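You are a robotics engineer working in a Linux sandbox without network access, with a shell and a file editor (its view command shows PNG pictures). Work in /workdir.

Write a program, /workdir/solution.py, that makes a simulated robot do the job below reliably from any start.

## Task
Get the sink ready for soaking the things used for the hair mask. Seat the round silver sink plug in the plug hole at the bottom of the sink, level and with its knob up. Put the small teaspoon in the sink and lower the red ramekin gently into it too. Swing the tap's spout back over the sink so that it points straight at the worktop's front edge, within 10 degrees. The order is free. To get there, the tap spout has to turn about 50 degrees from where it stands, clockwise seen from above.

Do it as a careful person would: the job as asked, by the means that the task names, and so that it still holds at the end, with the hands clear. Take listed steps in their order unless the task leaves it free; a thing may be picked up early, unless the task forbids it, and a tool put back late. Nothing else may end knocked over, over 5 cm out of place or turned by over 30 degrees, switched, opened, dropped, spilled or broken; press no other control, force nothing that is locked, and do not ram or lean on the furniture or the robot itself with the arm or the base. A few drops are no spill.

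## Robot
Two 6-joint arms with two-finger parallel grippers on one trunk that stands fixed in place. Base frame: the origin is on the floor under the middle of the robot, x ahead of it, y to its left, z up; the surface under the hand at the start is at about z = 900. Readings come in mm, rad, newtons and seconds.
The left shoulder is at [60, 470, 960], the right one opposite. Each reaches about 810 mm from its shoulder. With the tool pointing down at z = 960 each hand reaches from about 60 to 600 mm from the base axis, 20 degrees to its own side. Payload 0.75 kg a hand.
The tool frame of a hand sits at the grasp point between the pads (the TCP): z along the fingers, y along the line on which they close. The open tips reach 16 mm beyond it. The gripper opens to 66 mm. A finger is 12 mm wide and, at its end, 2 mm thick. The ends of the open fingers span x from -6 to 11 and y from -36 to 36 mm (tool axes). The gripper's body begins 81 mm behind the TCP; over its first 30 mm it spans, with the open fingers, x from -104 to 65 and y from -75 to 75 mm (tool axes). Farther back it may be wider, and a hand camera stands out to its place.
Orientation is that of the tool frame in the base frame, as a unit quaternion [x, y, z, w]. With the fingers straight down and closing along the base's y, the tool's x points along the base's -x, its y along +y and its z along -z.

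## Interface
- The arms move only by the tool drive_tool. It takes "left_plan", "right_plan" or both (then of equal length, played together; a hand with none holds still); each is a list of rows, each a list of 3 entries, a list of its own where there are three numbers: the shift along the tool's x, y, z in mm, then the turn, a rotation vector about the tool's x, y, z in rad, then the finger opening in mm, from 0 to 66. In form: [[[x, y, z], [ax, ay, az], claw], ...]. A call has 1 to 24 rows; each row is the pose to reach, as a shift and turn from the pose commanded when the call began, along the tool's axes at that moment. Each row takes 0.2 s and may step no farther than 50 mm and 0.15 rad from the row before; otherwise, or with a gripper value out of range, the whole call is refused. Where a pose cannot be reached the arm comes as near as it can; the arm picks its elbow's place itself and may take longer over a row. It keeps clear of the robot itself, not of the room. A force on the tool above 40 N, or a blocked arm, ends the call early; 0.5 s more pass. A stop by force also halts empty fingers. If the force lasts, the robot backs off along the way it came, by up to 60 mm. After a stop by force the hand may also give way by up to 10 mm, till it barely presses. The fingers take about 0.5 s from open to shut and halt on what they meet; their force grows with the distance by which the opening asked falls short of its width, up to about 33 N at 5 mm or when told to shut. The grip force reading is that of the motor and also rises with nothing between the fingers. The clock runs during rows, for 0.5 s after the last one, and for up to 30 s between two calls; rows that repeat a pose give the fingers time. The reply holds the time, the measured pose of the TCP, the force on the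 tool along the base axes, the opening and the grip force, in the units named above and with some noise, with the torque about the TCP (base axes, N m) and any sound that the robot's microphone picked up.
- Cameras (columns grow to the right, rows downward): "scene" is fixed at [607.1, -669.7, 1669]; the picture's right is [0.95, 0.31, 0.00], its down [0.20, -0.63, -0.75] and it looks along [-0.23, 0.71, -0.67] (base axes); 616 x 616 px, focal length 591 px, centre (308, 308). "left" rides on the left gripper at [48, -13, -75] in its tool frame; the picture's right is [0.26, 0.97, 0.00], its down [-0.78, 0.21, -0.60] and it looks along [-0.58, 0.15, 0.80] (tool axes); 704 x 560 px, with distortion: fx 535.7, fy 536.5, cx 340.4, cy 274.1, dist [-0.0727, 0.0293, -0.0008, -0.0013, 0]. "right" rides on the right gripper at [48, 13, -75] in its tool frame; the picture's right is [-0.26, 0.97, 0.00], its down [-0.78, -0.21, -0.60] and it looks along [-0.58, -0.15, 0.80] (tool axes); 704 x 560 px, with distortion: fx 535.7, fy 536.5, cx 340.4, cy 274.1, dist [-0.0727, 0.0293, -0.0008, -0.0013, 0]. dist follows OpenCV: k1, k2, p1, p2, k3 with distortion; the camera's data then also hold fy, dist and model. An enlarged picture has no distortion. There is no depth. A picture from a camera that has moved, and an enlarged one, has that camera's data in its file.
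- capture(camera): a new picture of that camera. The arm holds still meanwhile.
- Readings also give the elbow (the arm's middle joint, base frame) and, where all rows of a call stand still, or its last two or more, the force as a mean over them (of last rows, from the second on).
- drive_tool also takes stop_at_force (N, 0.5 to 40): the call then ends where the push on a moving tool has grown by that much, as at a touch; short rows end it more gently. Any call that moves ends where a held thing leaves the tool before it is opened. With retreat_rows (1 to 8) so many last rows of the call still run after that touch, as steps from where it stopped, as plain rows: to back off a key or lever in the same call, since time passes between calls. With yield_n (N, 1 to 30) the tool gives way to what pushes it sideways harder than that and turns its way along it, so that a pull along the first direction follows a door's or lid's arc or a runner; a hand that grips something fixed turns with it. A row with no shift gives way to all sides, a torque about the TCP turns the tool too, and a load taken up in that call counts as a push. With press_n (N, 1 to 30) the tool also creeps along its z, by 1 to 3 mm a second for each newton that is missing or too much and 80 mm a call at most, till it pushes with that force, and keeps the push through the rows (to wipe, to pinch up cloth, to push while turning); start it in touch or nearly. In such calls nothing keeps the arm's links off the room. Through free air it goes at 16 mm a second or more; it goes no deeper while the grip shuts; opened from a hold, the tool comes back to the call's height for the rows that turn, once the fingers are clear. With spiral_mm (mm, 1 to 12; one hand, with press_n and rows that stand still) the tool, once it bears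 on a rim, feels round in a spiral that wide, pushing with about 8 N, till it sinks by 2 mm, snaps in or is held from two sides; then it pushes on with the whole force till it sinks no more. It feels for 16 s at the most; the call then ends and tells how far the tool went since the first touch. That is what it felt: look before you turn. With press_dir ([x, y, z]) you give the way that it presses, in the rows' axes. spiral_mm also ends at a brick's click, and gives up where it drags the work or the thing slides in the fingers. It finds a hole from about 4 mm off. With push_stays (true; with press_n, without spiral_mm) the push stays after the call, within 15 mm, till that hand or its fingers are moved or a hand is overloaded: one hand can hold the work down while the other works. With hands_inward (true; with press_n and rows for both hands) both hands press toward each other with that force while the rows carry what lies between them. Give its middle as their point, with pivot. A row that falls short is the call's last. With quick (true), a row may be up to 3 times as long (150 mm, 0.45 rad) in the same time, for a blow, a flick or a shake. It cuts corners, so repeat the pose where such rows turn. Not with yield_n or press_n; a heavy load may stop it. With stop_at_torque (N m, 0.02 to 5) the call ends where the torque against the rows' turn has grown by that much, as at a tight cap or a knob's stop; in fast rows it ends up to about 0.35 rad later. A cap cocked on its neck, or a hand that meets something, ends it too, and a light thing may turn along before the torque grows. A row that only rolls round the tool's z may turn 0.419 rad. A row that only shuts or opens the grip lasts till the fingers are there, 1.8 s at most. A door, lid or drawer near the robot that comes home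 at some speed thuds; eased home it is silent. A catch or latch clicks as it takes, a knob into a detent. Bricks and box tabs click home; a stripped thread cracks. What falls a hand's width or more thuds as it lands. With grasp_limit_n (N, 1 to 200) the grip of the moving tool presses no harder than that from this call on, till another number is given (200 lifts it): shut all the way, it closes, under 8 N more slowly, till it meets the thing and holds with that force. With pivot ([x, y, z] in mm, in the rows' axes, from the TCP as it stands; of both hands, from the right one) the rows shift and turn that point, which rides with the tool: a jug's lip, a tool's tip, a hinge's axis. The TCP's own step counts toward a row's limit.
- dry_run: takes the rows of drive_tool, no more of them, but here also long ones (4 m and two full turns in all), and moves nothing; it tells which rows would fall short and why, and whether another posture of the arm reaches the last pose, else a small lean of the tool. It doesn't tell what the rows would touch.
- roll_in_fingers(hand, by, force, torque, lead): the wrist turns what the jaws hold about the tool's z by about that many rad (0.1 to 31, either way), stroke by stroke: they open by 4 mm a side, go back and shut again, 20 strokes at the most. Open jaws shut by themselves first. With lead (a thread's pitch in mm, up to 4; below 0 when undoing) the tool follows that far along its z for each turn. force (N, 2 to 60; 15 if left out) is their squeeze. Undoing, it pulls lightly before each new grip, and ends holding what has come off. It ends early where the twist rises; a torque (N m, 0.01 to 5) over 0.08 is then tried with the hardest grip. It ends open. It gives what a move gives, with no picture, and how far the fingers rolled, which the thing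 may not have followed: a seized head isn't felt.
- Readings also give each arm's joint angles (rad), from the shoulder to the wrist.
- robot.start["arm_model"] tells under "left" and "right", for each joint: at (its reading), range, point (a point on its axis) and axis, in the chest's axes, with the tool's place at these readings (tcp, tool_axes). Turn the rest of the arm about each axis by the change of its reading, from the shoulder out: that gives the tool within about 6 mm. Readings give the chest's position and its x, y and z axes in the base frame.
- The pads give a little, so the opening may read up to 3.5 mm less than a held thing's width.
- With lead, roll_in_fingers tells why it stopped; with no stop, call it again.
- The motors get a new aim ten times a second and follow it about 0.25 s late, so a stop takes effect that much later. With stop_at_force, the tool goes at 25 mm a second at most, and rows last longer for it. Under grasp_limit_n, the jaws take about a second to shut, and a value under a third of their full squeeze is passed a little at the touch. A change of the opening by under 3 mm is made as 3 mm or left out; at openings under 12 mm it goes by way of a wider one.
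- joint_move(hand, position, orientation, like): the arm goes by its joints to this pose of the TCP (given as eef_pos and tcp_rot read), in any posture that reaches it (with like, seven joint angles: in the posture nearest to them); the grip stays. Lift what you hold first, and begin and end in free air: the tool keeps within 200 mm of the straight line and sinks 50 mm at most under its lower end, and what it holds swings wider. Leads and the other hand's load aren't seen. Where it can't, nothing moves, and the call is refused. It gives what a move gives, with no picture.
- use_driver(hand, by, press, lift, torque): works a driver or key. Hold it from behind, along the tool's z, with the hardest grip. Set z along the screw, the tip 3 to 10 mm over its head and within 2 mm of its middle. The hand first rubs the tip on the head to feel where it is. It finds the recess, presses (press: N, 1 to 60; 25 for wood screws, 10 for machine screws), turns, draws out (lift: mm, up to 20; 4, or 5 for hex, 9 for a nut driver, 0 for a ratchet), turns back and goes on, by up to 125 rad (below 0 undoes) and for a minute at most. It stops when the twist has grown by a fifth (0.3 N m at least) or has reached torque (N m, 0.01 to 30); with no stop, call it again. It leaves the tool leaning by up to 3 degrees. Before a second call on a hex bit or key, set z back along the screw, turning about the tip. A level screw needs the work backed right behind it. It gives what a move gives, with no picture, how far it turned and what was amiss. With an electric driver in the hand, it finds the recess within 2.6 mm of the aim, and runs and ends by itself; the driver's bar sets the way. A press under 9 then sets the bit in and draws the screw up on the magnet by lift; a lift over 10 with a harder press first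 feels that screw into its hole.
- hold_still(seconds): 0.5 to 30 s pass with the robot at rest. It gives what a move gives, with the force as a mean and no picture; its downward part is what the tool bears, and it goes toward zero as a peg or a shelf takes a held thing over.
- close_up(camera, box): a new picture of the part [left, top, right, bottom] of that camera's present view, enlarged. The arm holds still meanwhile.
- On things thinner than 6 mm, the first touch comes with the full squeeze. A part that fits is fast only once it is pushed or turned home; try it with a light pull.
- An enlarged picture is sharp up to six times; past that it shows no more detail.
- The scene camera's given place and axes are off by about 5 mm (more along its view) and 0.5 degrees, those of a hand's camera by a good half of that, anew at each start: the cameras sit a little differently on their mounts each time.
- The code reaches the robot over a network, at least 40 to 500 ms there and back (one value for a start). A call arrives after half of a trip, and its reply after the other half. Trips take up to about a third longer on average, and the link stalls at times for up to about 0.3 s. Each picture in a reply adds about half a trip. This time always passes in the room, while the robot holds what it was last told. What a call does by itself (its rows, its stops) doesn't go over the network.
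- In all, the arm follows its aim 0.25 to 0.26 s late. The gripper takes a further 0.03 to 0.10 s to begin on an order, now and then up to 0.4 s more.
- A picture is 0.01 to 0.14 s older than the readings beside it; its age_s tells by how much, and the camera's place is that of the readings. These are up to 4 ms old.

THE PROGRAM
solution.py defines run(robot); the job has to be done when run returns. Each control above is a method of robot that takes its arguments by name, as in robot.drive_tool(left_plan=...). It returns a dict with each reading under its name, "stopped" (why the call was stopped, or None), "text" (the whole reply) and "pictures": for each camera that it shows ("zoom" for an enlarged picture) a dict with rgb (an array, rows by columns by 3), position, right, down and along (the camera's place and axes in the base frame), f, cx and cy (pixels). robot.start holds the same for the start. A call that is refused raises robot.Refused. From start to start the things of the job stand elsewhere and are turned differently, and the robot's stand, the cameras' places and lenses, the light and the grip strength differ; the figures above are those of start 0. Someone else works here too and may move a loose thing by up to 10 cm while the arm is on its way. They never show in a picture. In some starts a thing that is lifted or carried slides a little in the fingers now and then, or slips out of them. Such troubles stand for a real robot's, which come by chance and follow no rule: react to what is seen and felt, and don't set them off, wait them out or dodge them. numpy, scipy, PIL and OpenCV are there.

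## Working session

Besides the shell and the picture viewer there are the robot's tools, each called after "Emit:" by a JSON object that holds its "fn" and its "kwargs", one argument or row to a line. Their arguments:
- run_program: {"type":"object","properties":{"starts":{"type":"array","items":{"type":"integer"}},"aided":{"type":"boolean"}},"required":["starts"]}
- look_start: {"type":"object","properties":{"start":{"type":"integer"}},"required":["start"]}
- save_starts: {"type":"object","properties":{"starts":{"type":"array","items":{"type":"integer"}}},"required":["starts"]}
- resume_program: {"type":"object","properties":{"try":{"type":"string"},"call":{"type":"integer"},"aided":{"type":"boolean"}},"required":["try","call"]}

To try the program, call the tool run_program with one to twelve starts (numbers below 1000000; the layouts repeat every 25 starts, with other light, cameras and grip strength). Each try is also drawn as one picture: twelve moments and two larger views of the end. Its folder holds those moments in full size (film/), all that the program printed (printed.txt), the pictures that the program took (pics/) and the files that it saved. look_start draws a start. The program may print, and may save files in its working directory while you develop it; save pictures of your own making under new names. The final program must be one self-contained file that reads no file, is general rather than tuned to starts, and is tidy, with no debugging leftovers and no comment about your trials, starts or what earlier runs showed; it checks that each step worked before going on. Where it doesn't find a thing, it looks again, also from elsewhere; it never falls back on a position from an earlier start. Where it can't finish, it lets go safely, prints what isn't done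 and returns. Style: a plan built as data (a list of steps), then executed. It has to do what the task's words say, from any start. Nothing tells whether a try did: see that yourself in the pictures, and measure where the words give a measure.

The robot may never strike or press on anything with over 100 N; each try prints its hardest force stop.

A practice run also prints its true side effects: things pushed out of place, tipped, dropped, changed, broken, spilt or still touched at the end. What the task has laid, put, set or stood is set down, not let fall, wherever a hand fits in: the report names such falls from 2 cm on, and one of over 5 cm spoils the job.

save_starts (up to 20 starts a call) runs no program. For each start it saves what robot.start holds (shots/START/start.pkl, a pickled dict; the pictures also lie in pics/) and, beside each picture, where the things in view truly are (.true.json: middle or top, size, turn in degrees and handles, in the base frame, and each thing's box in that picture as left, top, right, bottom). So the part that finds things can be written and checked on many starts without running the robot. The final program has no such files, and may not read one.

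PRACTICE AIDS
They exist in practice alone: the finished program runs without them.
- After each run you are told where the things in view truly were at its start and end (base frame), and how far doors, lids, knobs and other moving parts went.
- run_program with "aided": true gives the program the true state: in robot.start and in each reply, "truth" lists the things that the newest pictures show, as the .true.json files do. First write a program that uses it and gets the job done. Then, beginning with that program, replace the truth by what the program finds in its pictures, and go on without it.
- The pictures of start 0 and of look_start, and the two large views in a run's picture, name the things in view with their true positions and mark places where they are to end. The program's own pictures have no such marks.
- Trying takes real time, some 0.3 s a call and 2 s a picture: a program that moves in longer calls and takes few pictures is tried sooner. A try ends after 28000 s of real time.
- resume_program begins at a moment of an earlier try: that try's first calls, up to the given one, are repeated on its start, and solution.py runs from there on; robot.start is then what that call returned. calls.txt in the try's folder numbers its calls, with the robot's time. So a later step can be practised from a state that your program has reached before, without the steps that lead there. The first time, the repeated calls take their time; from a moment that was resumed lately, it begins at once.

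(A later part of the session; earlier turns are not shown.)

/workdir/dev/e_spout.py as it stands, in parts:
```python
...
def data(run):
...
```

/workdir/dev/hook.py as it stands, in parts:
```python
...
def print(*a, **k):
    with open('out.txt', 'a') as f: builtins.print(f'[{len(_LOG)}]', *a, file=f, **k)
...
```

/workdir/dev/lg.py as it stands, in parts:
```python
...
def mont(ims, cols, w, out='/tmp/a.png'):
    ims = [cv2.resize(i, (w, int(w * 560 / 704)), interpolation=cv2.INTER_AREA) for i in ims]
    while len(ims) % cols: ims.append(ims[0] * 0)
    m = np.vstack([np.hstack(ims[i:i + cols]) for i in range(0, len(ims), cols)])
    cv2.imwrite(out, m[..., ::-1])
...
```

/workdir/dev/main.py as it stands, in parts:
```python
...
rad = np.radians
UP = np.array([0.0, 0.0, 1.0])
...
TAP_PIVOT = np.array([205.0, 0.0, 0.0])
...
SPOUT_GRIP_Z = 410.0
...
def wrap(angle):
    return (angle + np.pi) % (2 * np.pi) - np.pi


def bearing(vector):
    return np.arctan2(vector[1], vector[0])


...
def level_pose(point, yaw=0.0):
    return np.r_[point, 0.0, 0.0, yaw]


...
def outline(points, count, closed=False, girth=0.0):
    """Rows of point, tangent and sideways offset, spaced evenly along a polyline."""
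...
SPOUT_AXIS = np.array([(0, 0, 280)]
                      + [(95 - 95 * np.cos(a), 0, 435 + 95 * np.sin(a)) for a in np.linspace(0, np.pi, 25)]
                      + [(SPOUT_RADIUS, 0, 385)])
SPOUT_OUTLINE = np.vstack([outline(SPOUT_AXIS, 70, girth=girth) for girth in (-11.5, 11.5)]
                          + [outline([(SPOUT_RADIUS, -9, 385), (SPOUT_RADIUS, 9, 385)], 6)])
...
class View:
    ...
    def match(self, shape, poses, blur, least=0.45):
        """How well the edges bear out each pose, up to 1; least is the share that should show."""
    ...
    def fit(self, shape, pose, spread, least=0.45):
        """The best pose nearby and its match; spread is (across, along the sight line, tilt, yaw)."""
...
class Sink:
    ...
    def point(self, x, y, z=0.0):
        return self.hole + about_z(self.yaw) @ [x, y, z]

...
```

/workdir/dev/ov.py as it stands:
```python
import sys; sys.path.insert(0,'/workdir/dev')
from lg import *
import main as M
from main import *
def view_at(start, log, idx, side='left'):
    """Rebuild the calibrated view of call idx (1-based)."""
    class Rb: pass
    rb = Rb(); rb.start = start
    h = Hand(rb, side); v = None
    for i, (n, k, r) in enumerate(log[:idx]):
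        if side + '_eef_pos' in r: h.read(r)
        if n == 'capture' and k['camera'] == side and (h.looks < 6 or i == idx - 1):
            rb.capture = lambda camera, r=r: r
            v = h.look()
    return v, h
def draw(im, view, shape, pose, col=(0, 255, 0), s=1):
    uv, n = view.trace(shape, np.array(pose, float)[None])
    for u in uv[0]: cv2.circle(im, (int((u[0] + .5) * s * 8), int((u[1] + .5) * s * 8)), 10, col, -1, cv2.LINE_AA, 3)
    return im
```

Emit:
{"fn": "run_program", "kwargs": {
  "starts": [5,17,22,9,11,24],
  "aided": true
}}

```text
start 5: the program ran to its end; ended at 72 s after 46 calls; force stops 0; side effects: none; picture: runs/016_start5/film.png
truly, at the start (base frame, mm): plug middle [275.0, 124.0, 913.0], turned -9.0 degrees; kitchen sink plug hole top [575.0, 278.0, 730.0], turned -90.0 degrees; teaspoon middle [277.0, 263.0, 908.0], turned 43.0 degrees; sink bowl middle [547.0, 278.0, 742.0], turned -90.0 degrees; ramekin middle [342.0, -146.0, 923.0], turned 129.0 degrees; tap spout middle [730.0, 218.0, 1172.0], turned to 50.0 degrees (shut 0.0, open 60.0); dish brush middle [420.0, 625.0, 920.0], turned 2.0 degrees; ramekin middle [550.0, -375.0, 923.0], turned -90.0 degrees; silicone spatula middle [518.0, -590.0, 906.0], turned -87.0 degrees; kitchen scale tare button middle [523.0, -281.0, 919.0], slid to -0.0 (shut 0.0, open 2.0); egg bowl middle [675.0, -490.0, 934.0], turned -90.0 degrees; egg middle [680.0, -469.0, 927.0], turned 84.0 degrees; egg middle [680.0, -510.0, 928.0], turned -83.0 degrees; sponge middle [650.0, 615.0, 916.0]
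truly, at the end (base frame, mm): plug middle [275.0, 124.0, 913.0], turned -9.0 degrees; kitchen sink plug hole top [575.0, 278.0, 730.0], turned -90.0 degrees; teaspoon middle [277.0, 263.0, 908.0], turned 43.0 degrees; sink bowl middle [547.0, 278.0, 742.0], turned -90.0 degrees; ramekin middle [342.0, -146.0, 923.0], turned 129.0 degrees; tap spout middle [702.0, 280.0, 1172.0], turned to -1.6 degrees (shut 0.0, open 60.0); dish brush middle [420.0, 625.0, 920.0], turned 2.0 degrees; ramekin middle [550.0, -375.0, 923.0], turned -90.0 degrees; silicone spatula middle [518.0, -590.0, 906.0], turned -87.0 degrees; kitchen scale tare button middle [523.0, -281.0, 919.0], slid to -0.0 (shut 0.0, open 2.0); egg bowl middle [675.0, -490.0, 934.0], turned -90.0 degrees; egg middle [680.0, -469.0, 927.0], turned 84.0 degrees; egg middle [680.0, -510.0, 928.0], turned -83.0 degrees; sponge middle [650.0, 615.0, 916.0]
truly, parts that move: tap spout turns from 0 (shut) to 60 (open) degrees: 50 at the start, -1.6 to 50 on the way, -1.6 at the end; kitchen scale tare button slides from 0 (shut) to 2 (open) mm: -0 at the start, -0 to -0 on the way, -0 at the end; tap lever turns from 0 (shut) to 40 (open) degrees: 0 at the start, 0 to 0 on the way, 0 at the end; kettle lid turns from 0 (shut) to 82 (open) degrees: -0 at the start, -0 to -0 on the way, -0 at the end; kettle switch turns from 0 (shut) to 14 (open) degrees: 0 at the start, 0 to 0 on the way, 0 at the end

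start 17: the program ran to its end; ended at 78 s after 45 calls; force stops 0; side effects: none; picture: runs/016_start17/film.png
truly, at the start (base frame, mm): plug middle [258.0, 39.0, 913.0], turned -178.0 degrees; kitchen sink plug hole top [575.0, 228.0, 730.0], turned -90.0 degrees; teaspoon middle [288.0, 318.0, 907.0], turned -80.0 degrees; sink bowl middle [547.0, 228.0, 742.0], turned -90.0 degrees; ramekin middle [371.0, -97.0, 923.0], turned -24.0 degrees; tap spout middle [730.0, 168.0, 1172.0], turned to 50.0 degrees (shut 0.0, open 60.0); dish brush middle [420.0, 575.0, 920.0], turned 2.0 degrees; ramekin middle [550.0, -425.0, 923.0], turned -90.0 degrees; kitchen scale tare button middle [523.0, -331.0, 919.0], slid to -0.0 (shut 0.0, open 2.0); silicone spatula middle [518.0, -640.0, 906.0], turned -87.0 degrees; sponge middle [650.0, 565.0, 916.0]; kitchen scale middle [605.0, -270.0, 909.0], turned -86.0 degrees; egg bowl middle [675.0, -540.0, 934.0], turned -90.0 degrees; egg middle [680.0, -519.0, 927.0], turned 84.0 degrees
truly, at the end (base frame, mm): plug middle [258.0, 39.0, 913.0], turned -178.0 degrees; kitchen sink plug hole top [575.0, 228.0, 730.0], turned -90.0 degrees; teaspoon middle [288.0, 318.0, 907.0], turned -80.0 degrees; sink bowl middle [547.0, 228.0, 742.0], turned -90.0 degrees; ramekin middle [371.0, -97.0, 923.0], turned -24.0 degrees; tap spout middle [702.0, 230.0, 1172.0], turned to -1.7 degrees (shut 0.0, open 60.0); dish brush middle [420.0, 575.0, 920.0], turned 2.0 degrees; ramekin middle [550.0, -425.0, 923.0], turned -90.0 degrees; kitchen scale tare button middle [523.0, -331.0, 919.0], slid to -0.0 (shut 0.0, open 2.0); silicone spatula middle [518.0, -640.0, 906.0], turned -87.0 degrees; sponge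 middle [650.0, 565.0, 916.0]; kitchen scale middle [605.0, -270.0, 909.0], turned -86.0 degrees; egg bowl middle [675.0, -540.0, 934.0], turned -90.0 degrees; egg middle [680.0, -519.0, 927.0], turned 84.0 degrees
truly, parts that move: tap spout turns from 0 (shut) to 60 (open) degrees: 50 at the start, -1.7 to 50 on the way, -1.7 at the end; kitchen scale tare button slides from 0 (shut) to 2 (open) mm: -0 at the start, -0 to -0 on the way, -0 at the end; tap lever turns from 0 (shut) to 40 (open) degrees: 0 at the start, 0 to 0 on the way, 0 at the end; kettle lid turns from 0 (shut) to 82 (open) degrees: -0 at the start, -0 to -0 on the way, -0 at the end; kettle switch turns from 0 (shut) to 14 (open) degrees: 0 at the start, 0 to 0 on the way, 0 at the end

start 22: the program ran to its end; ended at 66 s after 46 calls; force stops 0; side effects: none; picture: runs/016_start22/film.png
truly, at the start (base frame, mm): plug middle [277.0, 256.0, 913.0], turned -179.0 degrees; kitchen sink plug hole top [575.0, 278.0, 730.0], turned -90.0 degrees; teaspoon middle [278.0, 392.0, 907.0], turned -50.0 degrees; sink bowl middle [547.0, 278.0, 742.0], turned -90.0 degrees; ramekin middle [350.0, -57.0, 923.0], turned -169.0 degrees; tap spout middle [730.0, 218.0, 1172.0], turned to 50.0 degrees (shut 0.0, open 60.0); dish brush middle [420.0, 625.0, 920.0], turned 2.0 degrees; ramekin middle [550.0, -375.0, 923.0], turned -90.0 degrees; silicone spatula middle [518.0, -590.0, 906.0], turned -87.0 degrees; kitchen scale tare button middle [523.0, -281.0, 919.0], slid to -0.0 (shut 0.0, open 2.0); egg bowl middle [675.0, -490.0, 934.0], turned -90.0 degrees; egg middle [680.0, -469.0, 927.0], turned 84.0 degrees; egg middle [680.0, -510.0, 928.0], turned -83.0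 degrees
truly, at the end (base frame, mm): plug middle [277.0, 256.0, 913.0], turned -179.0 degrees; kitchen sink plug hole top [575.0, 278.0, 730.0], turned -90.0 degrees; teaspoon middle [278.0, 392.0, 907.0], turned -50.0 degrees; sink bowl middle [547.0, 278.0, 742.0], turned -90.0 degrees; ramekin middle [350.0, -57.0, 923.0], turned -169.0 degrees; tap spout middle [702.0, 280.0, 1172.0], turned to -1.8 degrees (shut 0.0, open 60.0); dish brush middle [420.0, 625.0, 920.0], turned 2.0 degrees; ramekin middle [550.0, -375.0, 923.0], turned -90.0 degrees; silicone spatula middle [518.0, -590.0, 906.0], turned -87.0 degrees; kitchen scale tare button middle [523.0, -281.0, 919.0], slid to -0.0 (shut 0.0, open 2.0); egg bowl middle [675.0, -490.0, 934.0], turned -90.0 degrees; egg middle [680.0, -469.0, 927.0], turned 84.0 degrees; egg middle [680.0, -510.0, 928.0], turned -83.0 degrees
truly, parts that move: tap spout turns from 0 (shut) to 60 (open) degrees: 50 at the start, -1.8 to 50 on the way, -1.8 at the end; kitchen scale tare button slides from 0 (shut) to 2 (open) mm: -0 at the start, -0 to -0 on the way, -0 at the end; tap lever turns from 0 (shut) to 40 (open) degrees: 0 at the start, 0 to 0 on the way, 0 at the end; kettle lid turns from 0 (shut) to 82 (open) degrees: -0 at the start, -0 to -0 on the way, -0 at the end

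start 9: the program ran to its end; ended at 71 s after 46 calls; force stops 0; side effects: none; picture: runs/016_start9/film.png
truly, at the start (base frame, mm): plug middle [265.0, 118.0, 913.0], turned -157.0 degrees; kitchen sink plug hole top [575.0, 328.0, 730.0], turned -90.0 degrees; teaspoon middle [265.0, 293.0, 907.0], turned 117.0 degrees; sink bowl middle [547.0, 328.0, 742.0], turned -90.0 degrees; ramekin middle [322.0, -77.0, 923.0], turned -63.0 degrees; tap spout middle [730.0, 268.0, 1172.0], turned to 50.0 degrees (shut 0.0, open 60.0); dish brush middle [420.0, 675.0, 920.0], turned 2.0 degrees; silicone spatula middle [518.0, -540.0, 906.0], turned -87.0 degrees; ramekin middle [550.0, -325.0, 923.0], turned -90.0 degrees; kitchen scale tare button middle [523.0, -231.0, 919.0], slid to -0.0 (shut 0.0, open 2.0); spoon middle [585.0, -645.0, 909.0], turned -82.0 degrees; egg bowl middle [675.0, -440.0, 934.0], turned -90.0 degrees; egg middle [680.0, -460.0, 928.0], turned -83.0 degrees; egg middle [680.0, -419.0, 927.0], turned 84.0 degrees
truly, at the end (base frame, mm): plug middle [265.0, 118.0, 913.0], turned -157.0 degrees; kitchen sink plug hole top [575.0, 328.0, 730.0], turned -90.0 degrees; teaspoon middle [265.0, 293.0, 907.0], turned 117.0 degrees; sink bowl middle [547.0, 328.0, 742.0], turned -90.0 degrees; ramekin middle [322.0, -77.0, 923.0], turned -63.0 degrees; tap spout middle [702.0, 329.0, 1172.0], turned to -0.5 degrees (shut 0.0, open 60.0); dish brush middle [420.0, 675.0, 920.0], turned 2.0 degrees; silicone spatula middle [518.0, -540.0, 906.0], turned -87.0 degrees; ramekin middle [550.0, -325.0, 923.0], turned -90.0 degrees; kitchen scale tare button middle [523.0, -231.0, 919.0], slid to -0.0 (shut 0.0, open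 2.0); spoon middle [585.0, -645.0, 909.0], turned -82.0 degrees; egg bowl middle [675.0, -440.0, 934.0], turned -90.0 degrees; egg middle [680.0, -460.0, 928.0], turned -83.0 degrees; egg middle [680.0, -419.0, 927.0], turned 84.0 degrees
truly, parts that move: tap spout turns from 0 (shut) to 60 (open) degrees: 50 at the start, -0.5 to 50.2 on the way, -0.5 at the end; kitchen scale tare button slides from 0 (shut) to 2 (open) mm: -0 at the start, -0 to -0 on the way, -0 at the end; tap lever turns from 0 (shut) to 40 (open) degrees: 0 at the start, 0 to 0 on the way, 0 at the end; kettle lid turns from 0 (shut) to 82 (open) degrees: -0 at the start, -0 to -0 on the way, -0 at the end

start 11: the program ran to its end; ended at 74 s after 46 calls; force stops 0; side effects: none; picture: runs/016_start11/film.png
truly, at the start (base frame, mm): plug middle [278.0, 232.0, 913.0], turned -98.0 degrees; kitchen sink plug hole top [575.0, 278.0, 730.0], turned -90.0 degrees; teaspoon middle [296.0, 393.0, 907.0], turned 79.0 degrees; sink bowl middle [547.0, 278.0, 742.0], turned -90.0 degrees; ramekin middle [306.0, -49.0, 923.0], turned 43.0 degrees; tap spout middle [730.0, 218.0, 1172.0], turned to 50.0 degrees (shut 0.0, open 60.0); dish brush middle [420.0, 625.0, 920.0], turned 2.0 degrees; ramekin middle [550.0, -375.0, 923.0], turned -90.0 degrees; silicone spatula middle [518.0, -590.0, 906.0], turned -87.0 degrees; kitchen scale tare button middle [523.0, -281.0, 919.0], slid to -0.0 (shut 0.0, open 2.0); egg bowl middle [675.0, -490.0, 934.0], turned -90.0 degrees; egg middle [680.0, -469.0, 927.0], turned 84.0 degrees; egg middle [680.0, -510.0, 928.0], turned -83.0 degrees; sponge middle [650.0, 615.0, 916.0]
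truly, at the end (base frame, mm): plug middle [278.0, 232.0, 913.0], turned -98.0 degrees; kitchen sink plug hole top [575.0, 278.0, 730.0], turned -90.0 degrees; teaspoon middle [296.0, 393.0, 907.0], turned 79.0 degrees; sink bowl middle [547.0, 278.0, 742.0], turned -90.0 degrees; ramekin middle [306.0, -49.0, 923.0], turned 43.0 degrees; tap spout middle [702.0, 278.0, 1172.0], turned to -0.2 degrees (shut 0.0, open 60.0); dish brush middle [420.0, 625.0, 920.0], turned 2.0 degrees; ramekin middle [550.0, -375.0, 923.0], turned -90.0 degrees; silicone spatula middle [518.0, -590.0, 906.0], turned -87.0 degrees; kitchen scale tare button middle [523.0, -281.0, 919.0], slid to -0.0 (shut 0.0, open 2.0); egg bowl middle [675.0, -490.0, 934.0], turned -90.0 degrees; egg middle [680.0, -469.0, 927.0], turned 84.0 degrees; egg middle [680.0, -510.0, 928.0], turned -83.0 degrees; sponge middle [650.0, 615.0, 916.0]
truly, parts that move: tap spout turns from 0 (shut) to 60 (open) degrees: 50 at the start, -0.3 to 50 on the way, -0.2 at the end; kitchen scale tare button slides from 0 (shut) to 2 (open) mm: -0 at the start, -0 to -0 on the way, -0 at the end; tap lever turns from 0 (shut) to 40 (open) degrees: 0 at the start, 0 to 0 on the way, 0 at the end; kettle lid turns from 0 (shut) to 82 (open) degrees: -0 at the start, -0 to -0 on the way, -0 at the end

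start 24: the program ran to its end; ended at 66 s after 46 calls; force stops 0; side effects: none; picture: runs/016_start24/film.png
truly, at the start (base frame, mm): plug middle [265.0, 125.0, 913.0], turned -117.0 degrees; kitchen sink plug hole top [575.0, 278.0, 730.0], turned -90.0 degrees; teaspoon middle [266.0, 321.0, 907.0], turned -94.0 degrees; sink bowl middle [547.0, 278.0, 742.0], turned -90.0 degrees; ramekin middle [317.0, -124.0, 923.0], turned -92.0 degrees; tap spout middle [730.0, 218.0, 1172.0], turned to 50.0 degrees (shut 0.0, open 60.0); dish brush middle [420.0, 625.0, 920.0], turned 2.0 degrees; ramekin middle [550.0, -375.0, 923.0], turned -90.0 degrees; silicone spatula middle [518.0, -590.0, 906.0], turned -87.0 degrees; kitchen scale tare button middle [523.0, -281.0, 919.0], slid to -0.0 (shut 0.0, open 2.0); egg bowl middle [675.0, -490.0, 934.0], turned -90.0 degrees; egg middle [680.0, -469.0, 927.0], turned 84.0 degrees; egg middle [680.0, -510.0, 928.0], turned -83.0 degrees
truly, at the end (base frame, mm): plug middle [265.0, 125.0, 913.0], turned -117.0 degrees; kitchen sink plug hole top [575.0, 278.0, 730.0], turned -90.0 degrees; teaspoon middle [266.0, 321.0, 907.0], turned -94.0 degrees; sink bowl middle [547.0, 278.0, 742.0], turned -90.0 degrees; ramekin middle [317.0, -124.0, 923.0], turned -92.0 degrees; tap spout middle [702.0, 276.0, 1172.0], turned to 1.3 degrees (shut 0.0, open 60.0); dish brush middle [420.0, 625.0, 920.0], turned 2.0 degrees; ramekin middle [550.0, -375.0, 923.0], turned -90.0 degrees; silicone spatula middle [518.0, -590.0, 906.0], turned -87.0 degrees; kitchen scale tare button middle [523.0, -281.0, 919.0], slid to -0.0 (shut 0.0, open 2.0); egg bowl middle [675.0, -490.0, 934.0], turned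 -90.0 degrees; egg middle [680.0, -469.0, 927.0], turned 84.0 degrees; egg middle [680.0, -510.0, 928.0], turned -83.0 degrees
truly, parts that move: tap spout turns from 0 (shut) to 60 (open) degrees: 50 at the start, 1.3 to 50 on the way, 1.3 at the end; kitchen scale tare button slides from 0 (shut) to 2 (open) mm: -0 at the start, -0 to -0 on the way, -0 at the end; tap lever turns from 0 (shut) to 40 (open) degrees: 0 at the start, 0 to 0 on the way, 0 at the end; kettle lid turns from 0 (shut) to 82 (open) degrees: -0 at the start, -0 to -0 on the way, -0 at the end
```

```bash
cd /workdir && cat > dev/e_spout2.py <<'E'
from e_spout import *
G={'before':[50,50,25,0],'after':[0,0,0,25,50]}
def meas2(view,sink,guess):
    pivot = sink.point(*TAP_PIVOT)
    across = np.linalg.svd((pivot + SPOUT_GRIP_Z * UP - view.eye)[None])[2][1:]
    poses = np.array([level_pose(pivot + [u, v] @ across, sink.yaw + np.pi + rad(guess+angle))
                      for u in range(-54, 55, 6) for v in range(-54, 55, 6) for angle in range(-14, 15, 2)])
    values = view.match(SPOUT_OUTLINE, poses, 5, least=0.8)
    pose, value = max((view.fit(SPOUT_OUTLINE, poses[k], (3, 4, 0.01, 0.03), least=0.8)
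                       for k in np.argsort(-values)[:12:3]), key=lambda found: found[1])
    angle = wrap(pose[5] - np.pi - sink.yaw - bearing(pose[:3] - view.eye) + bearing(pivot - view.eye))
    return angle,pose,value
for d in sorted(glob.glob('/workdir/runs/016_*')):
    run=os.path.basename(d); sink,out=data(run); ims=[]
    print(run,sink.hole.round(1),np.degrees(sink.yaw).round(2))
    for tag,n,v,tr in out:
        g=G[tag][int(n)]
        a,pose,val=meas2(v,sink,g)
        print('  ',tag,n,'guess',g,'true',tr and tr['now'],'err %.1f'%(np.degrees(a)-(tr['now'] if tr else 0)),'%.2f'%val,(pose[:3]-sink.point(*TAP_PIVOT)).round())
        im=draw(v.rgb.copy(),v,SPOUT_OUTLINE,pose); ims.append(im)
    mont(ims,5,400,f'/tmp/sp_{run}.png')
E
time python3 dev/e_spout2.py
```

```text
016_start11 [578.6 288.  729.2] 0.07
   before 0 guess 50 true 50.0 err 3.4 0.65 [ -2.   5. -39.]
   before 1 guess 50 true 50.0 err 2.6 0.62 [ -3.   4. -35.]
   before 2 guess 25 true 50.0 err -8.7 0.48 [ -5.  10. -34.]
   before 3 guess 0 true 50.0 err -33.6 0.43 [ 3. -1. 12.]
   after 0 guess 0 true -0.2 err 2.3 0.50 [-3.  2.  6.]
   after 1 guess 0 true -0.2 err 2.5 0.44 [ -3. -13. -14.]
   after 2 guess 0 true -0.2 err 3.6 0.52 [ 2.  3. 11.]
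   after 3 guess 25 true -0.2 err 3.5 0.54 [ -5.  22. -36.]
   after 4 guess 50 true -0.2 err 34.6 0.27 [ -5.   9. -49.]
016_start17 [576.2 229.3 731. ] -0.16
   before 0 guess 50 true 50.0 err 2.4 0.63 [ -1.   2. -12.]
   before 2 guess 25 true 50.0 err -7.6 0.60 [ 7.  7. -9.]
   before 3 guess 0 true 50.0 err -33.1 0.49 [  1.  13. -17.]
   after 0 guess 0 true -1.7 err 1.9 0.57 [  6.  10. -11.]
   after 1 guess 0 true -1.7 err 2.1 0.55 [  2.  10. -18.]
   after 2 guess 0 true -1.7 err 2.4 0.64 [  6.   7. -13.]
   after 3 guess 25 true -1.7 err 6.0 0.68 [ -2.  23. -12.]
   after 4 guess 50 true -1.7 err 42.4 0.24 [-0.  5.  2.]
016_start22 [574.5 272.6 727.8] 0.23
   before 0 guess 50 true 50.0 err 0.8 0.70 [ 8.  1. 12.]
   before 1 guess 50 true 50.0 err -0.7 0.72 [ 0. 12.  8.]
   before 2 guess 25 true 50.0 err -3.8 0.59 [-1. -2. -1.]
   before 3 guess 0 true 50.0 err -32.2 0.44 [ -4.  -3. -34.]
   after 0 guess 0 true -1.8 err -2.2 0.61 [ -1.   2. -26.]
   after 1 guess 0 true -1.8 err -1.6 0.58 [  0.   6. -22.]
   after 2 guess 0 true -1.8 err -0.8 0.67 [ -3.  -1. -26.]
   after 3 guess 25 true -1.8 err 6.7 0.60 [ 2. 10.  2.]
   after 4 guess 50 true -1.8 err 38.5 0.28 [ -3.   3. -49.]
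016_start24 [575.1 279.  729.3] -0.15
   before 0 guess 50 true 50.0 err 0.1 0.76 [ -0.  11. -10.]
   before 1 guess 50 true 50.0 err 1.6 0.82 [  1.  12. -10.]
   before 2 guess 25 true 50.0 err -8.2 0.64 [  0.  12. -17.]
   before 3 guess 0 true 50.0 err -30.2 0.61 [ -2.  -9. -32.]
   after 0 guess 0 true 1.3 err 1.6 0.83 [  2. -11. -22.]
   after 1 guess 0 true 1.3 err 1.4 0.82 [  3.  -5. -24.]
   after 2 guess 0 true 1.3 err 1.5 0.82 [ -5. -11. -21.]
   after 3 guess 25 true 1.3 err 7.7 0.51 [-2. 22.  6.]
   after 4 guess 50 true 1.3 err 33.6 0.34 [ 2. 11.  6.]
016_start5 [574.7 276.7 732.7] 1.27
   before 0 guess 50 true 50.0 err 2.5 0.64 [ 10. -14.  -3.]
   before 1 guess 50 true 50.0 err 1.4 0.56 [  8. -10.  -4.]
   before 2 guess 25 true 50.0 err 0.2 0.71 [  1. -16.   1.]
   before 3 guess 0 true 50.0 err -31.0 0.57 [ 6.  7. -9.]
   after 0 guess 0 true -1.6 err 0.2 0.69 [10.  4. -1.]
   after 1 guess 0 true -1.6 err 0.2 0.64 [ 4. -0.  0.]
   after 2 guess 0 true -1.6 err 0.7 0.73 [10.  3. -4.]
   after 3 guess 25 true -1.6 err 10.7 0.48 [ 0.  5. -9.]
   after 4 guess 50 true -1.6 err 39.9 0.25 [  7. -15.   7.]
016_start9 [575.7 330.4 731.5] 0.41
   before 0 guess 50 true 50.0 err 2.6 0.76 [  6. -14. -16.]
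   before 1 guess 50 true 50.0 err 2.2 0.80 [  9. -16. -17.]
   before 2 guess 25 true 50.0 err 0.5 0.83 [ -1. -14.  -7.]
   before 3 guess 0 true 50.0 err -31.9 0.61 [5. 3. 2.]
   after 0 guess 0 true -0.5 err 1.1 0.76 [ 8. -1. 11.]
   after 1 guess 0 true -0.5 err 0.8 0.75 [ 4. -8.  8.]
   after 2 guess 0 true -0.5 err 0.9 0.80 [11.  0. 12.]
   after 3 guess 25 true -0.5 err 10.8 0.57 [-4.  6. 11.]
   after 4 guess 50 true -0.5 err 38.9 0.34 [  4. -14. -29.]
real	1m6.516s
user	1m1.912s
sys	0m5.058s
```

View /tmp/sp_016_start11.png

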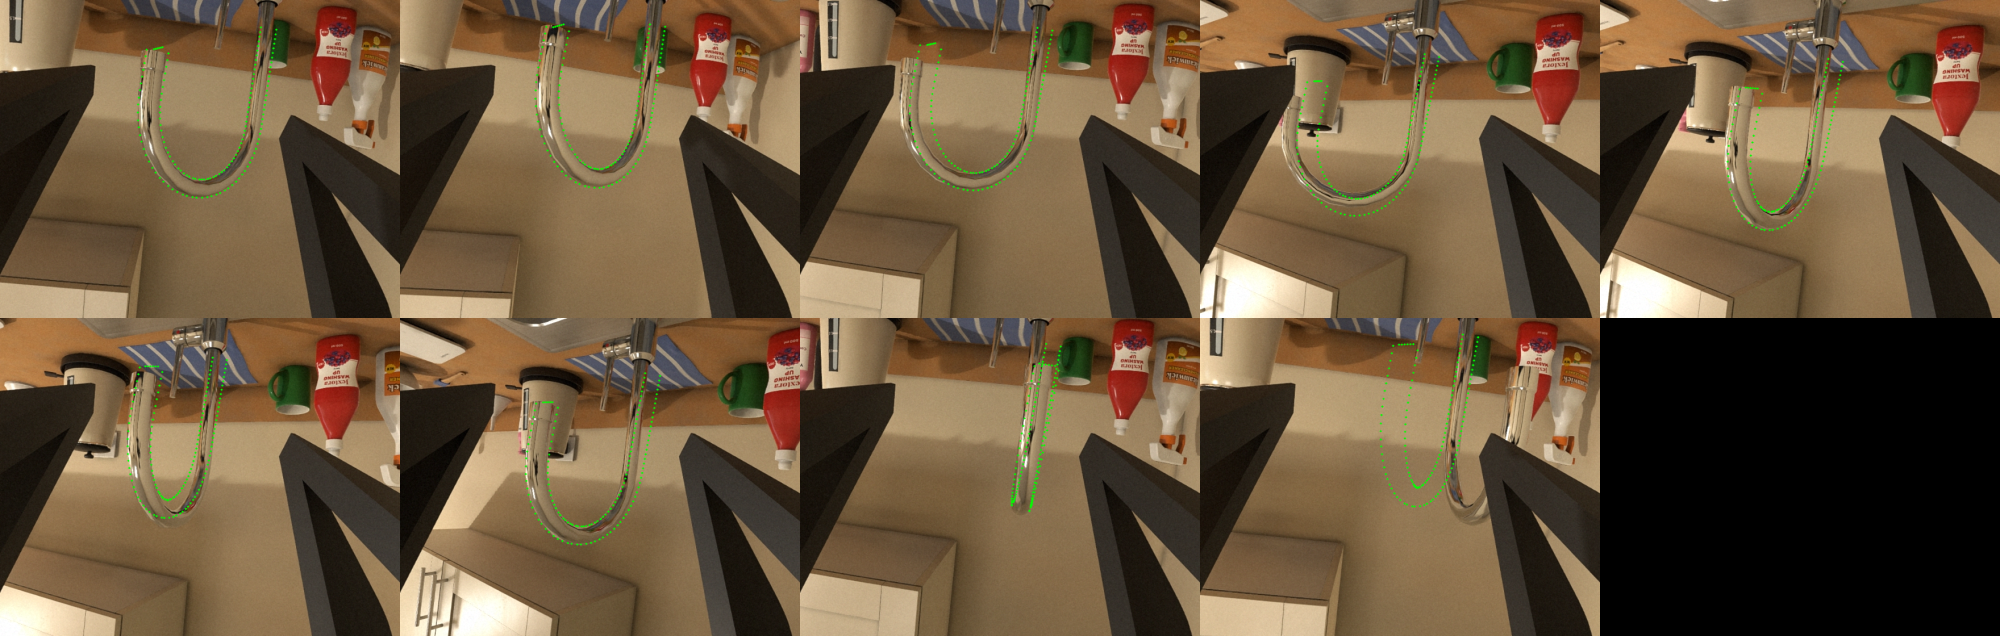

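```bash
cd /workdir && cat > dev/e_spout3.py <<'E'
from e_spout import *
import pickle
from multiprocessing import Pool
cv2.setNumThreads(1)
G={'before':[50,50,25,0],'after':[0,0,0,25,50]}
def shape(g, body):
    ax=SPOUT_AXIS-[0,0,410]
    parts=[outline(ax,70,girth=s*g) for s in (-1,1)]+[outline([(190,-9,-25),(190,9,-25)],6)]
    if body: parts+=[outline([(0,0,200-410),(0,0,255-410)],8,girth=s*body) for s in (-1,1)]
    return np.vstack(parts)
def meas2(view,sink,guess,S,tilt):
    pivot = sink.point(205,0,410)
    across = np.linalg.svd((pivot - view.eye)[None])[2][1:]
    poses = np.array([level_pose(pivot + [u, v] @ across, sink.yaw + np.pi + rad(guess+angle))
                      for u in range(-54, 55, 6) for v in range(-54, 55, 6) for angle in range(-14, 15, 2)])
    values = view.match(S, poses, 5, least=0.8)
    pose, value = max((view.fit(S, poses[k], (4, 5, tilt, 0.04), least=0.8)
                       for k in np.argsort(-values)[:12:3]), key=lambda found: found[1])
    angle = wrap(pose[5] - np.pi - sink.yaw - bearing(pose[:3] - view.eye) + bearing(pivot - view.eye))
    return angle,pose,value
cfgs=[(11.5,0,0.03),(11,0,0.03),(10.5,0,0.03),(12,0,0.03),(11.5,0,0.05)]
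def job(d):
    run=os.path.basename(d); sink,out=data(run); res=[]
    for tag,n,v,tr in out:
        g=G[tag][int(n)]
        if abs(g-tr['now'])>10: continue
        row=[]
        for gi,b,t in cfgs:
            a,pose,val=meas2(v,sink,g,shape(gi,b),t); row+=[np.degrees(a)-tr['now'],val]
        res.append((run,tag,n,row,np.degrees(pose[3:5]),pose[:3]-sink.point(205,0,410)))
    return res
R=sum(Pool(2).map(job,sorted(glob.glob('/workdir/runs/016_*'))),[])
for r in R: print(r[0],r[1],r[2],' '.join('%5.1f %.2f |'%tuple(r[3][i:i+2]) for i in range(0,len(r[3]),2)),r[4].round(1),r[5].round())
A=np.array([r[3] for r in R]); print(A.mean(0).round(2),A.std(0).round(2))
E
time python3 dev/e_spout3.py
```

```text
016_start11 before 0   3.0 0.71 |   2.2 0.76 |   1.7 0.81 |   3.6 0.64 |   3.0 0.71 | [-2.9 -1.6] [ -2.  17. -40.]
016_start11 before 1   2.9 0.72 |   2.4 0.76 |   1.5 0.78 |   3.8 0.67 |   2.9 0.72 | [-3.6  0.6] [ -4.   8. -41.]
016_start11 after 0   1.8 0.73 |   1.5 0.78 |   1.0 0.80 |   3.0 0.69 |   1.9 0.73 | [-6.4  0.3] [3. 1. 6.]
016_start11 after 1   3.0 0.70 |   2.6 0.74 |   2.1 0.77 |   3.5 0.65 |   3.0 0.71 | [-6.4 -0.4] [ 7. -8. -0.]
016_start11 after 2   2.0 0.72 |   1.2 0.74 |   0.5 0.77 |   3.2 0.67 |   2.1 0.72 | [-6.1 -0.4] [ 9. -2. 14.]
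016_start17 before 0   3.0 0.75 |   1.6 0.82 |   1.5 0.87 |   4.7 0.72 |   3.9 0.78 | [-4.3  0.5] [  8.  12. -14.]
016_start17 after 0   1.7 0.74 |   1.3 0.76 |   0.8 0.79 |   2.2 0.67 |   1.8 0.74 | [-3.8 -2.2] [12. 14. -6.]
016_start17 after 1   2.2 0.73 |   1.7 0.76 |   1.1 0.79 |   2.5 0.67 |   2.3 0.73 | [-3.7 -2.2] [15. 12. -5.]
016_start17 after 2   2.3 0.76 |   1.5 0.79 |   0.7 0.79 |   2.7 0.71 |   2.3 0.76 | [-3.2  0. ] [ 15.  12. -11.]
016_start22 before 0   0.6 0.74 |  -0.2 0.78 |  -1.7 0.84 |   2.1 0.70 |   1.4 0.77 | [1.7 3.1] [18.  1. 13.]
016_start22 before 1  -0.3 0.76 |  -0.5 0.81 |  -1.5 0.81 |   1.1 0.71 |  -0.3 0.77 | [ 2.8 -0.9] [ 8.  4. 12.]
016_start22 after 0  -1.0 0.75 |  -1.4 0.79 |  -1.5 0.81 |  -0.3 0.71 |  -0.9 0.75 | [ 3.3 -1.4] [  1. -10. -21.]
016_start22 after 1  -1.4 0.71 |  -1.9 0.75 |  -2.3 0.77 |  -0.9 0.68 |  -1.4 0.70 | [3.9 0.5] [  5.  -2. -23.]
016_start22 after 2  -1.0 0.76 |  -1.2 0.78 |  -1.2 0.79 |   0.2 0.71 |  -1.0 0.76 | [ 2.3 -1.6] [ -5. -10. -23.]
016_start24 before 0   0.8 0.78 |   0.5 0.87 |   0.5 0.91 |   1.4 0.68 |   0.8 0.78 | [ 1.1 -2.8] [ 4. 13. -5.]
016_start24 before 1   1.5 0.81 |   0.6 0.85 |   0.3 0.86 |   1.9 0.73 |   1.4 0.81 | [-0.8  0.8] [  6.  15. -11.]
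016_start24 after 0   1.1 0.83 |   0.3 0.87 |   0.0 0.89 |   2.0 0.80 |   1.2 0.83 | [-1.1 -0.3] [  8.  -8. -20.]
016_start24 after 1   0.9 0.82 |   0.1 0.84 |  -0.1 0.86 |   1.3 0.76 |   0.9 0.82 | [-0.5  0.6] [  9.  -3. -23.]
016_start24 after 2   1.3 0.84 |   0.3 0.87 |  -0.1 0.89 |   1.8 0.78 |   0.8 0.83 | [-1.   0.8] [  2.  -8. -21.]
016_start5 before 0   2.9 0.71 |   1.9 0.75 |   0.1 0.81 |   3.3 0.65 |   2.8 0.71 | [-2.8  1.5] [18. -7. -6.]
016_start5 before 1   1.7 0.66 |   1.1 0.70 |   0.5 0.75 |   2.3 0.63 |   2.0 0.68 | [-3.4  1.3] [13. -6. -8.]
016_start5 after 0  -0.3 0.71 |  -1.0 0.76 |  -1.2 0.78 |   0.3 0.66 |  -0.5 0.72 | [-1.7 -3.7] [8. 9. 5.]
016_start5 after 1  -0.2 0.68 |  -0.6 0.71 |  -1.1 0.74 |   0.3 0.61 |  -0.2 0.68 | [-1.3 -1.1] [9. 4. 3.]
016_start5 after 2  -0.4 0.74 |  -0.8 0.77 |  -1.4 0.79 |   1.0 0.71 |  -0.3 0.74 | [-1.5 -2.4] [10.  8.  0.]
016_start9 before 0   2.2 0.77 |   1.2 0.81 |  -0.3 0.85 |   3.5 0.75 |   2.1 0.77 | [-1.5  1.2] [ 10.  -8. -17.]
016_start9 before 1   1.2 0.81 |   1.0 0.85 |   0.8 0.85 |   2.1 0.75 |   1.2 0.81 | [-1.7  1.1] [  7. -10. -19.]
016_start9 after 0   0.4 0.76 |  -0.6 0.83 |  -0.9 0.84 |   0.9 0.71 |   0.4 0.77 | [-1.1 -1.9] [12.  2. 15.]
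016_start9 after 1   0.3 0.76 |  -0.2 0.80 |  -0.5 0.82 |   1.0 0.72 |   0.3 0.76 | [-1.  -0.2] [ 6. -3.  9.]
016_start9 after 2   0.3 0.81 |  -0.2 0.84 |  -0.7 0.85 |   1.5 0.78 |   0.4 0.82 | [-1.1 -2.8] [11.  1. 16.]
[ 1.12  0.75  0.49  0.79 -0.05  0.82  1.93  0.7   1.19  0.75] [1.29 0.05 1.19 0.05 1.12 0.04 1.32 0.05 1.34 0.04]
real	0m58.674s
user	1m44.678s
sys	0m5.956s
```

```bash
cd /workdir && sed -i 's/^cfgs=.*/cfgs=[(10.5,0,0.03),(10,0,0.03),(9.5,0,0.03)]/; s/        if abs(g-tr\[.now.\])>10: continue//' dev/e_spout3.py && sed -i 's/^A=np.array(\[r\[3\] for r in R\])/A=np.array([r[3] for r in R if (r[1],r[2]) in (("before","0"),("before","1"),("after","0"),("after","1"),("after","2"))])/' dev/e_spout3.py && time python3 dev/e_spout3.py
```

```text
016_start11 before 0   1.7 0.81 |   1.4 0.84 |   1.8 0.84 | [-2.  -0.5] [ -5.  14. -40.]
016_start11 before 1   1.5 0.78 |   1.2 0.79 |   1.5 0.80 | [-2.3  0.7] [-10.   5. -40.]
016_start11 before 2   0.9 0.84 |   0.5 0.86 |   0.1 0.82 | [-3.6  0.8] [ -4.  11. -37.]
016_start11 before 3 -32.2 0.56 | -30.2 0.59 | -30.1 0.61 | [-4.9  1.9] [-2. -2. -3.]
016_start11 after 0   1.0 0.80 |   0.6 0.80 |   0.0 0.80 | [-5.2  3.8] [-11.   6.  -1.]
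016_start11 after 1   2.1 0.77 |   1.8 0.78 |   1.4 0.77 | [-5.2  2.9] [-8. -4. -7.]
016_start11 after 2   0.5 0.77 |   0.1 0.78 |   0.2 0.76 | [-4.9  1.9] [2. 0. 9.]
016_start11 after 3   3.7 0.62 |   3.8 0.62 |   3.8 0.60 | [-2.6  0.1] [ -0.  28. -37.]
016_start11 after 4  33.8 0.38 |  33.8 0.38 |  33.8 0.38 | [-3.2 -1.6] [ -9.  15. -49.]
016_start17 before 0   1.5 0.87 |   1.0 0.89 |   0.5 0.90 | [-1.9 -1.9] [ -6.   7. -11.]
016_start17 before 2   0.2 0.88 |  -0.3 0.90 |  -0.7 0.89 | [-3.   0.8] [ -6.   8. -12.]
016_start17 before 3 -30.5 0.66 | -31.1 0.66 | -31.4 0.66 | [-2.3  1.3] [ -0.  18. -22.]
016_start17 after 0   0.8 0.79 |   0.5 0.79 |   0.5 0.78 | [-2.7  0.9] [  5.  16. -14.]
016_start17 after 1   1.1 0.79 |   0.9 0.79 |   0.7 0.79 | [-2.5  2.7] [ -5.  18. -16.]
016_start17 after 2   0.7 0.79 |   0.0 0.81 |  -0.1 0.78 | [-1.8  2.5] [  4.  17. -17.]
016_start17 after 3   4.5 0.65 |   5.1 0.64 |   5.2 0.74 | [-2.6 -0.8] [  4.  18. -19.]
016_start17 after 4  36.8 0.35 |  35.1 0.39 |  35.6 0.36 | [-2.7 -0.6] [-0.  9.  2.]
016_start22 before 0  -1.7 0.84 |  -2.1 0.87 |  -2.3 0.88 | [ 4.7 -1.2] [-0. -5. 15.]
016_start22 before 1  -1.5 0.81 |  -2.4 0.81 |  -3.0 0.82 | [2.4 0.2] [-7. -2.  9.]
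016_start22 before 2  -3.0 0.86 |  -4.0 0.88 |  -4.0 0.89 | [3.5 1.8] [-6. -4.  0.]
016_start22 before 3 -32.9 0.60 | -33.5 0.62 | -31.4 0.64 | [ 3.1 -0.2] [-12.  -3. -34.]
016_start22 after 0  -1.5 0.81 |  -1.9 0.80 |  -2.3 0.79 | [ 3.6 -0.7] [ -7.  -8. -24.]
016_start22 after 1  -2.3 0.77 |  -2.5 0.78 |  -1.7 0.77 | [ 2.6 -1. ] [ -6.   3. -20.]
016_start22 after 2  -1.2 0.79 |  -1.4 0.80 |  -1.8 0.78 | [3.5 0.3] [-13.  -5. -26.]
016_start22 after 3   3.9 0.76 |   2.9 0.72 |   3.9 0.79 | [ 5.9 -3.4] [ 7. 12. 10.]
016_start22 after 4  47.6 0.37 |  36.9 0.37 |  37.4 0.37 | [2.3 2.1] [ 5. -1. 16.]
016_start24 before 0   0.5 0.91 |  -0.1 0.93 |  -1.5 0.93 | [0.8 0.5] [-5.  9. -9.]
016_start24 before 1   0.3 0.86 |  -0.6 0.88 |  -1.0 0.88 | [-0.2  1. ] [ -9.   8. -11.]
016_start24 before 2  -2.1 0.90 |  -2.8 0.91 |  -3.2 0.91 | [0.3 2.4] [ -6.  11. -17.]
016_start24 before 3 -30.9 0.68 | -31.5 0.68 | -32.5 0.70 | [0.3 2.5] [ -9.  -1. -34.]
016_start24 after 0   0.0 0.89 |  -0.4 0.89 |  -0.9 0.88 | [-0.6  1.4] [ -6.  -3. -24.]
016_start24 after 1  -0.1 0.86 |   0.3 0.87 |   0.2 0.87 | [-0.4  1.3] [ -7.   3. -23.]
016_start24 after 2  -0.1 0.89 |  -0.9 0.89 |   0.1 0.88 | [-1.2  2.6] [ -6.  -1. -25.]
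016_start24 after 3   1.0 0.73 |   1.2 0.73 |   1.3 0.71 | [ 2.3 -4.2] [ 7. 22. -2.]
016_start24 after 4  30.7 0.37 |  30.4 0.38 |  30.8 0.39 | [-0.1 -0.1] [ -2.  13. -21.]
016_start5 before 0   0.1 0.81 |   0.0 0.84 |  -0.3 0.85 | [-0.3 -2.4] [ -0. -13.  -4.]
016_start5 before 1   0.5 0.75 |   0.3 0.77 |  -0.5 0.76 | [-0.6 -1.4] [  1. -11.  -4.]
016_start5 before 2  -1.5 0.87 |  -1.5 0.88 |  -2.9 0.86 | [-1.2  0.6] [ -6. -14.  -1.]
016_start5 before 3 -32.7 0.63 | -33.0 0.64 | -33.2 0.65 | [0.1 0.3] [ -2.  11. -10.]
016_start5 after 0  -1.2 0.78 |  -1.7 0.78 |  -2.0 0.77 | [-1.  -0.8] [-3. 13. -1.]
016_start5 after 1  -1.1 0.74 |  -1.3 0.75 |  -1.0 0.74 | [-0.8  1.5] [-7.  9. -5.]
016_start5 after 2  -1.4 0.79 |  -2.2 0.80 |  -2.6 0.80 | [0.2 1.4] [-5. 16. -8.]
016_start5 after 3   4.6 0.73 |   4.4 0.74 |   4.6 0.75 | [-0.6 -0.2] [  4.   2. -10.]
016_start5 after 4  37.1 0.33 |  38.5 0.32 |  44.1 0.33 | [-0.9  0.1] [  5. -12.   7.]
016_start9 before 0  -0.3 0.85 |  -0.8 0.88 |  -1.1 0.89 | [ 0.4 -0. ] [ -3. -13. -16.]
016_start9 before 1   0.8 0.85 |  -0.8 0.86 |  -0.8 0.86 | [0.1 0.1] [ -5. -15. -17.]
016_start9 before 2  -1.4 0.94 |  -2.5 0.94 |  -3.4 0.93 | [-0.7  1.5] [-10. -13. -10.]
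016_start9 before 3 -32.2 0.67 | -31.8 0.69 | -30.4 0.70 | [ 0.5 -1. ] [0. 5. 5.]
016_start9 after 0  -0.9 0.84 |  -0.9 0.85 |  -1.6 0.84 | [-0.7 -1.8] [-5.  8. 12.]
016_start9 after 1  -0.5 0.82 |  -0.9 0.83 |  -0.7 0.82 | [-1.4 -1.7] [-5.  2. 10.]
016_start9 after 2  -0.7 0.85 |  -1.3 0.85 |  -1.2 0.84 | [0.1 0.5] [1. 8. 8.]
016_start9 after 3   3.3 0.75 |   2.8 0.73 |   3.4 0.70 | [ 1.6 -1.8] [ 3. 10. -9.]
016_start9 after 4  36.7 0.38 |  37.2 0.38 |  38.7 0.38 | [-1.2 -0.9] [  3.  -8. -27.]
[-0.05  0.82 -0.48  0.83 -0.67  0.82] [1.12 0.04 1.16 0.05 1.23 0.05]
real	0m56.924s
user	1m45.117s
sys	0m5.957s
```

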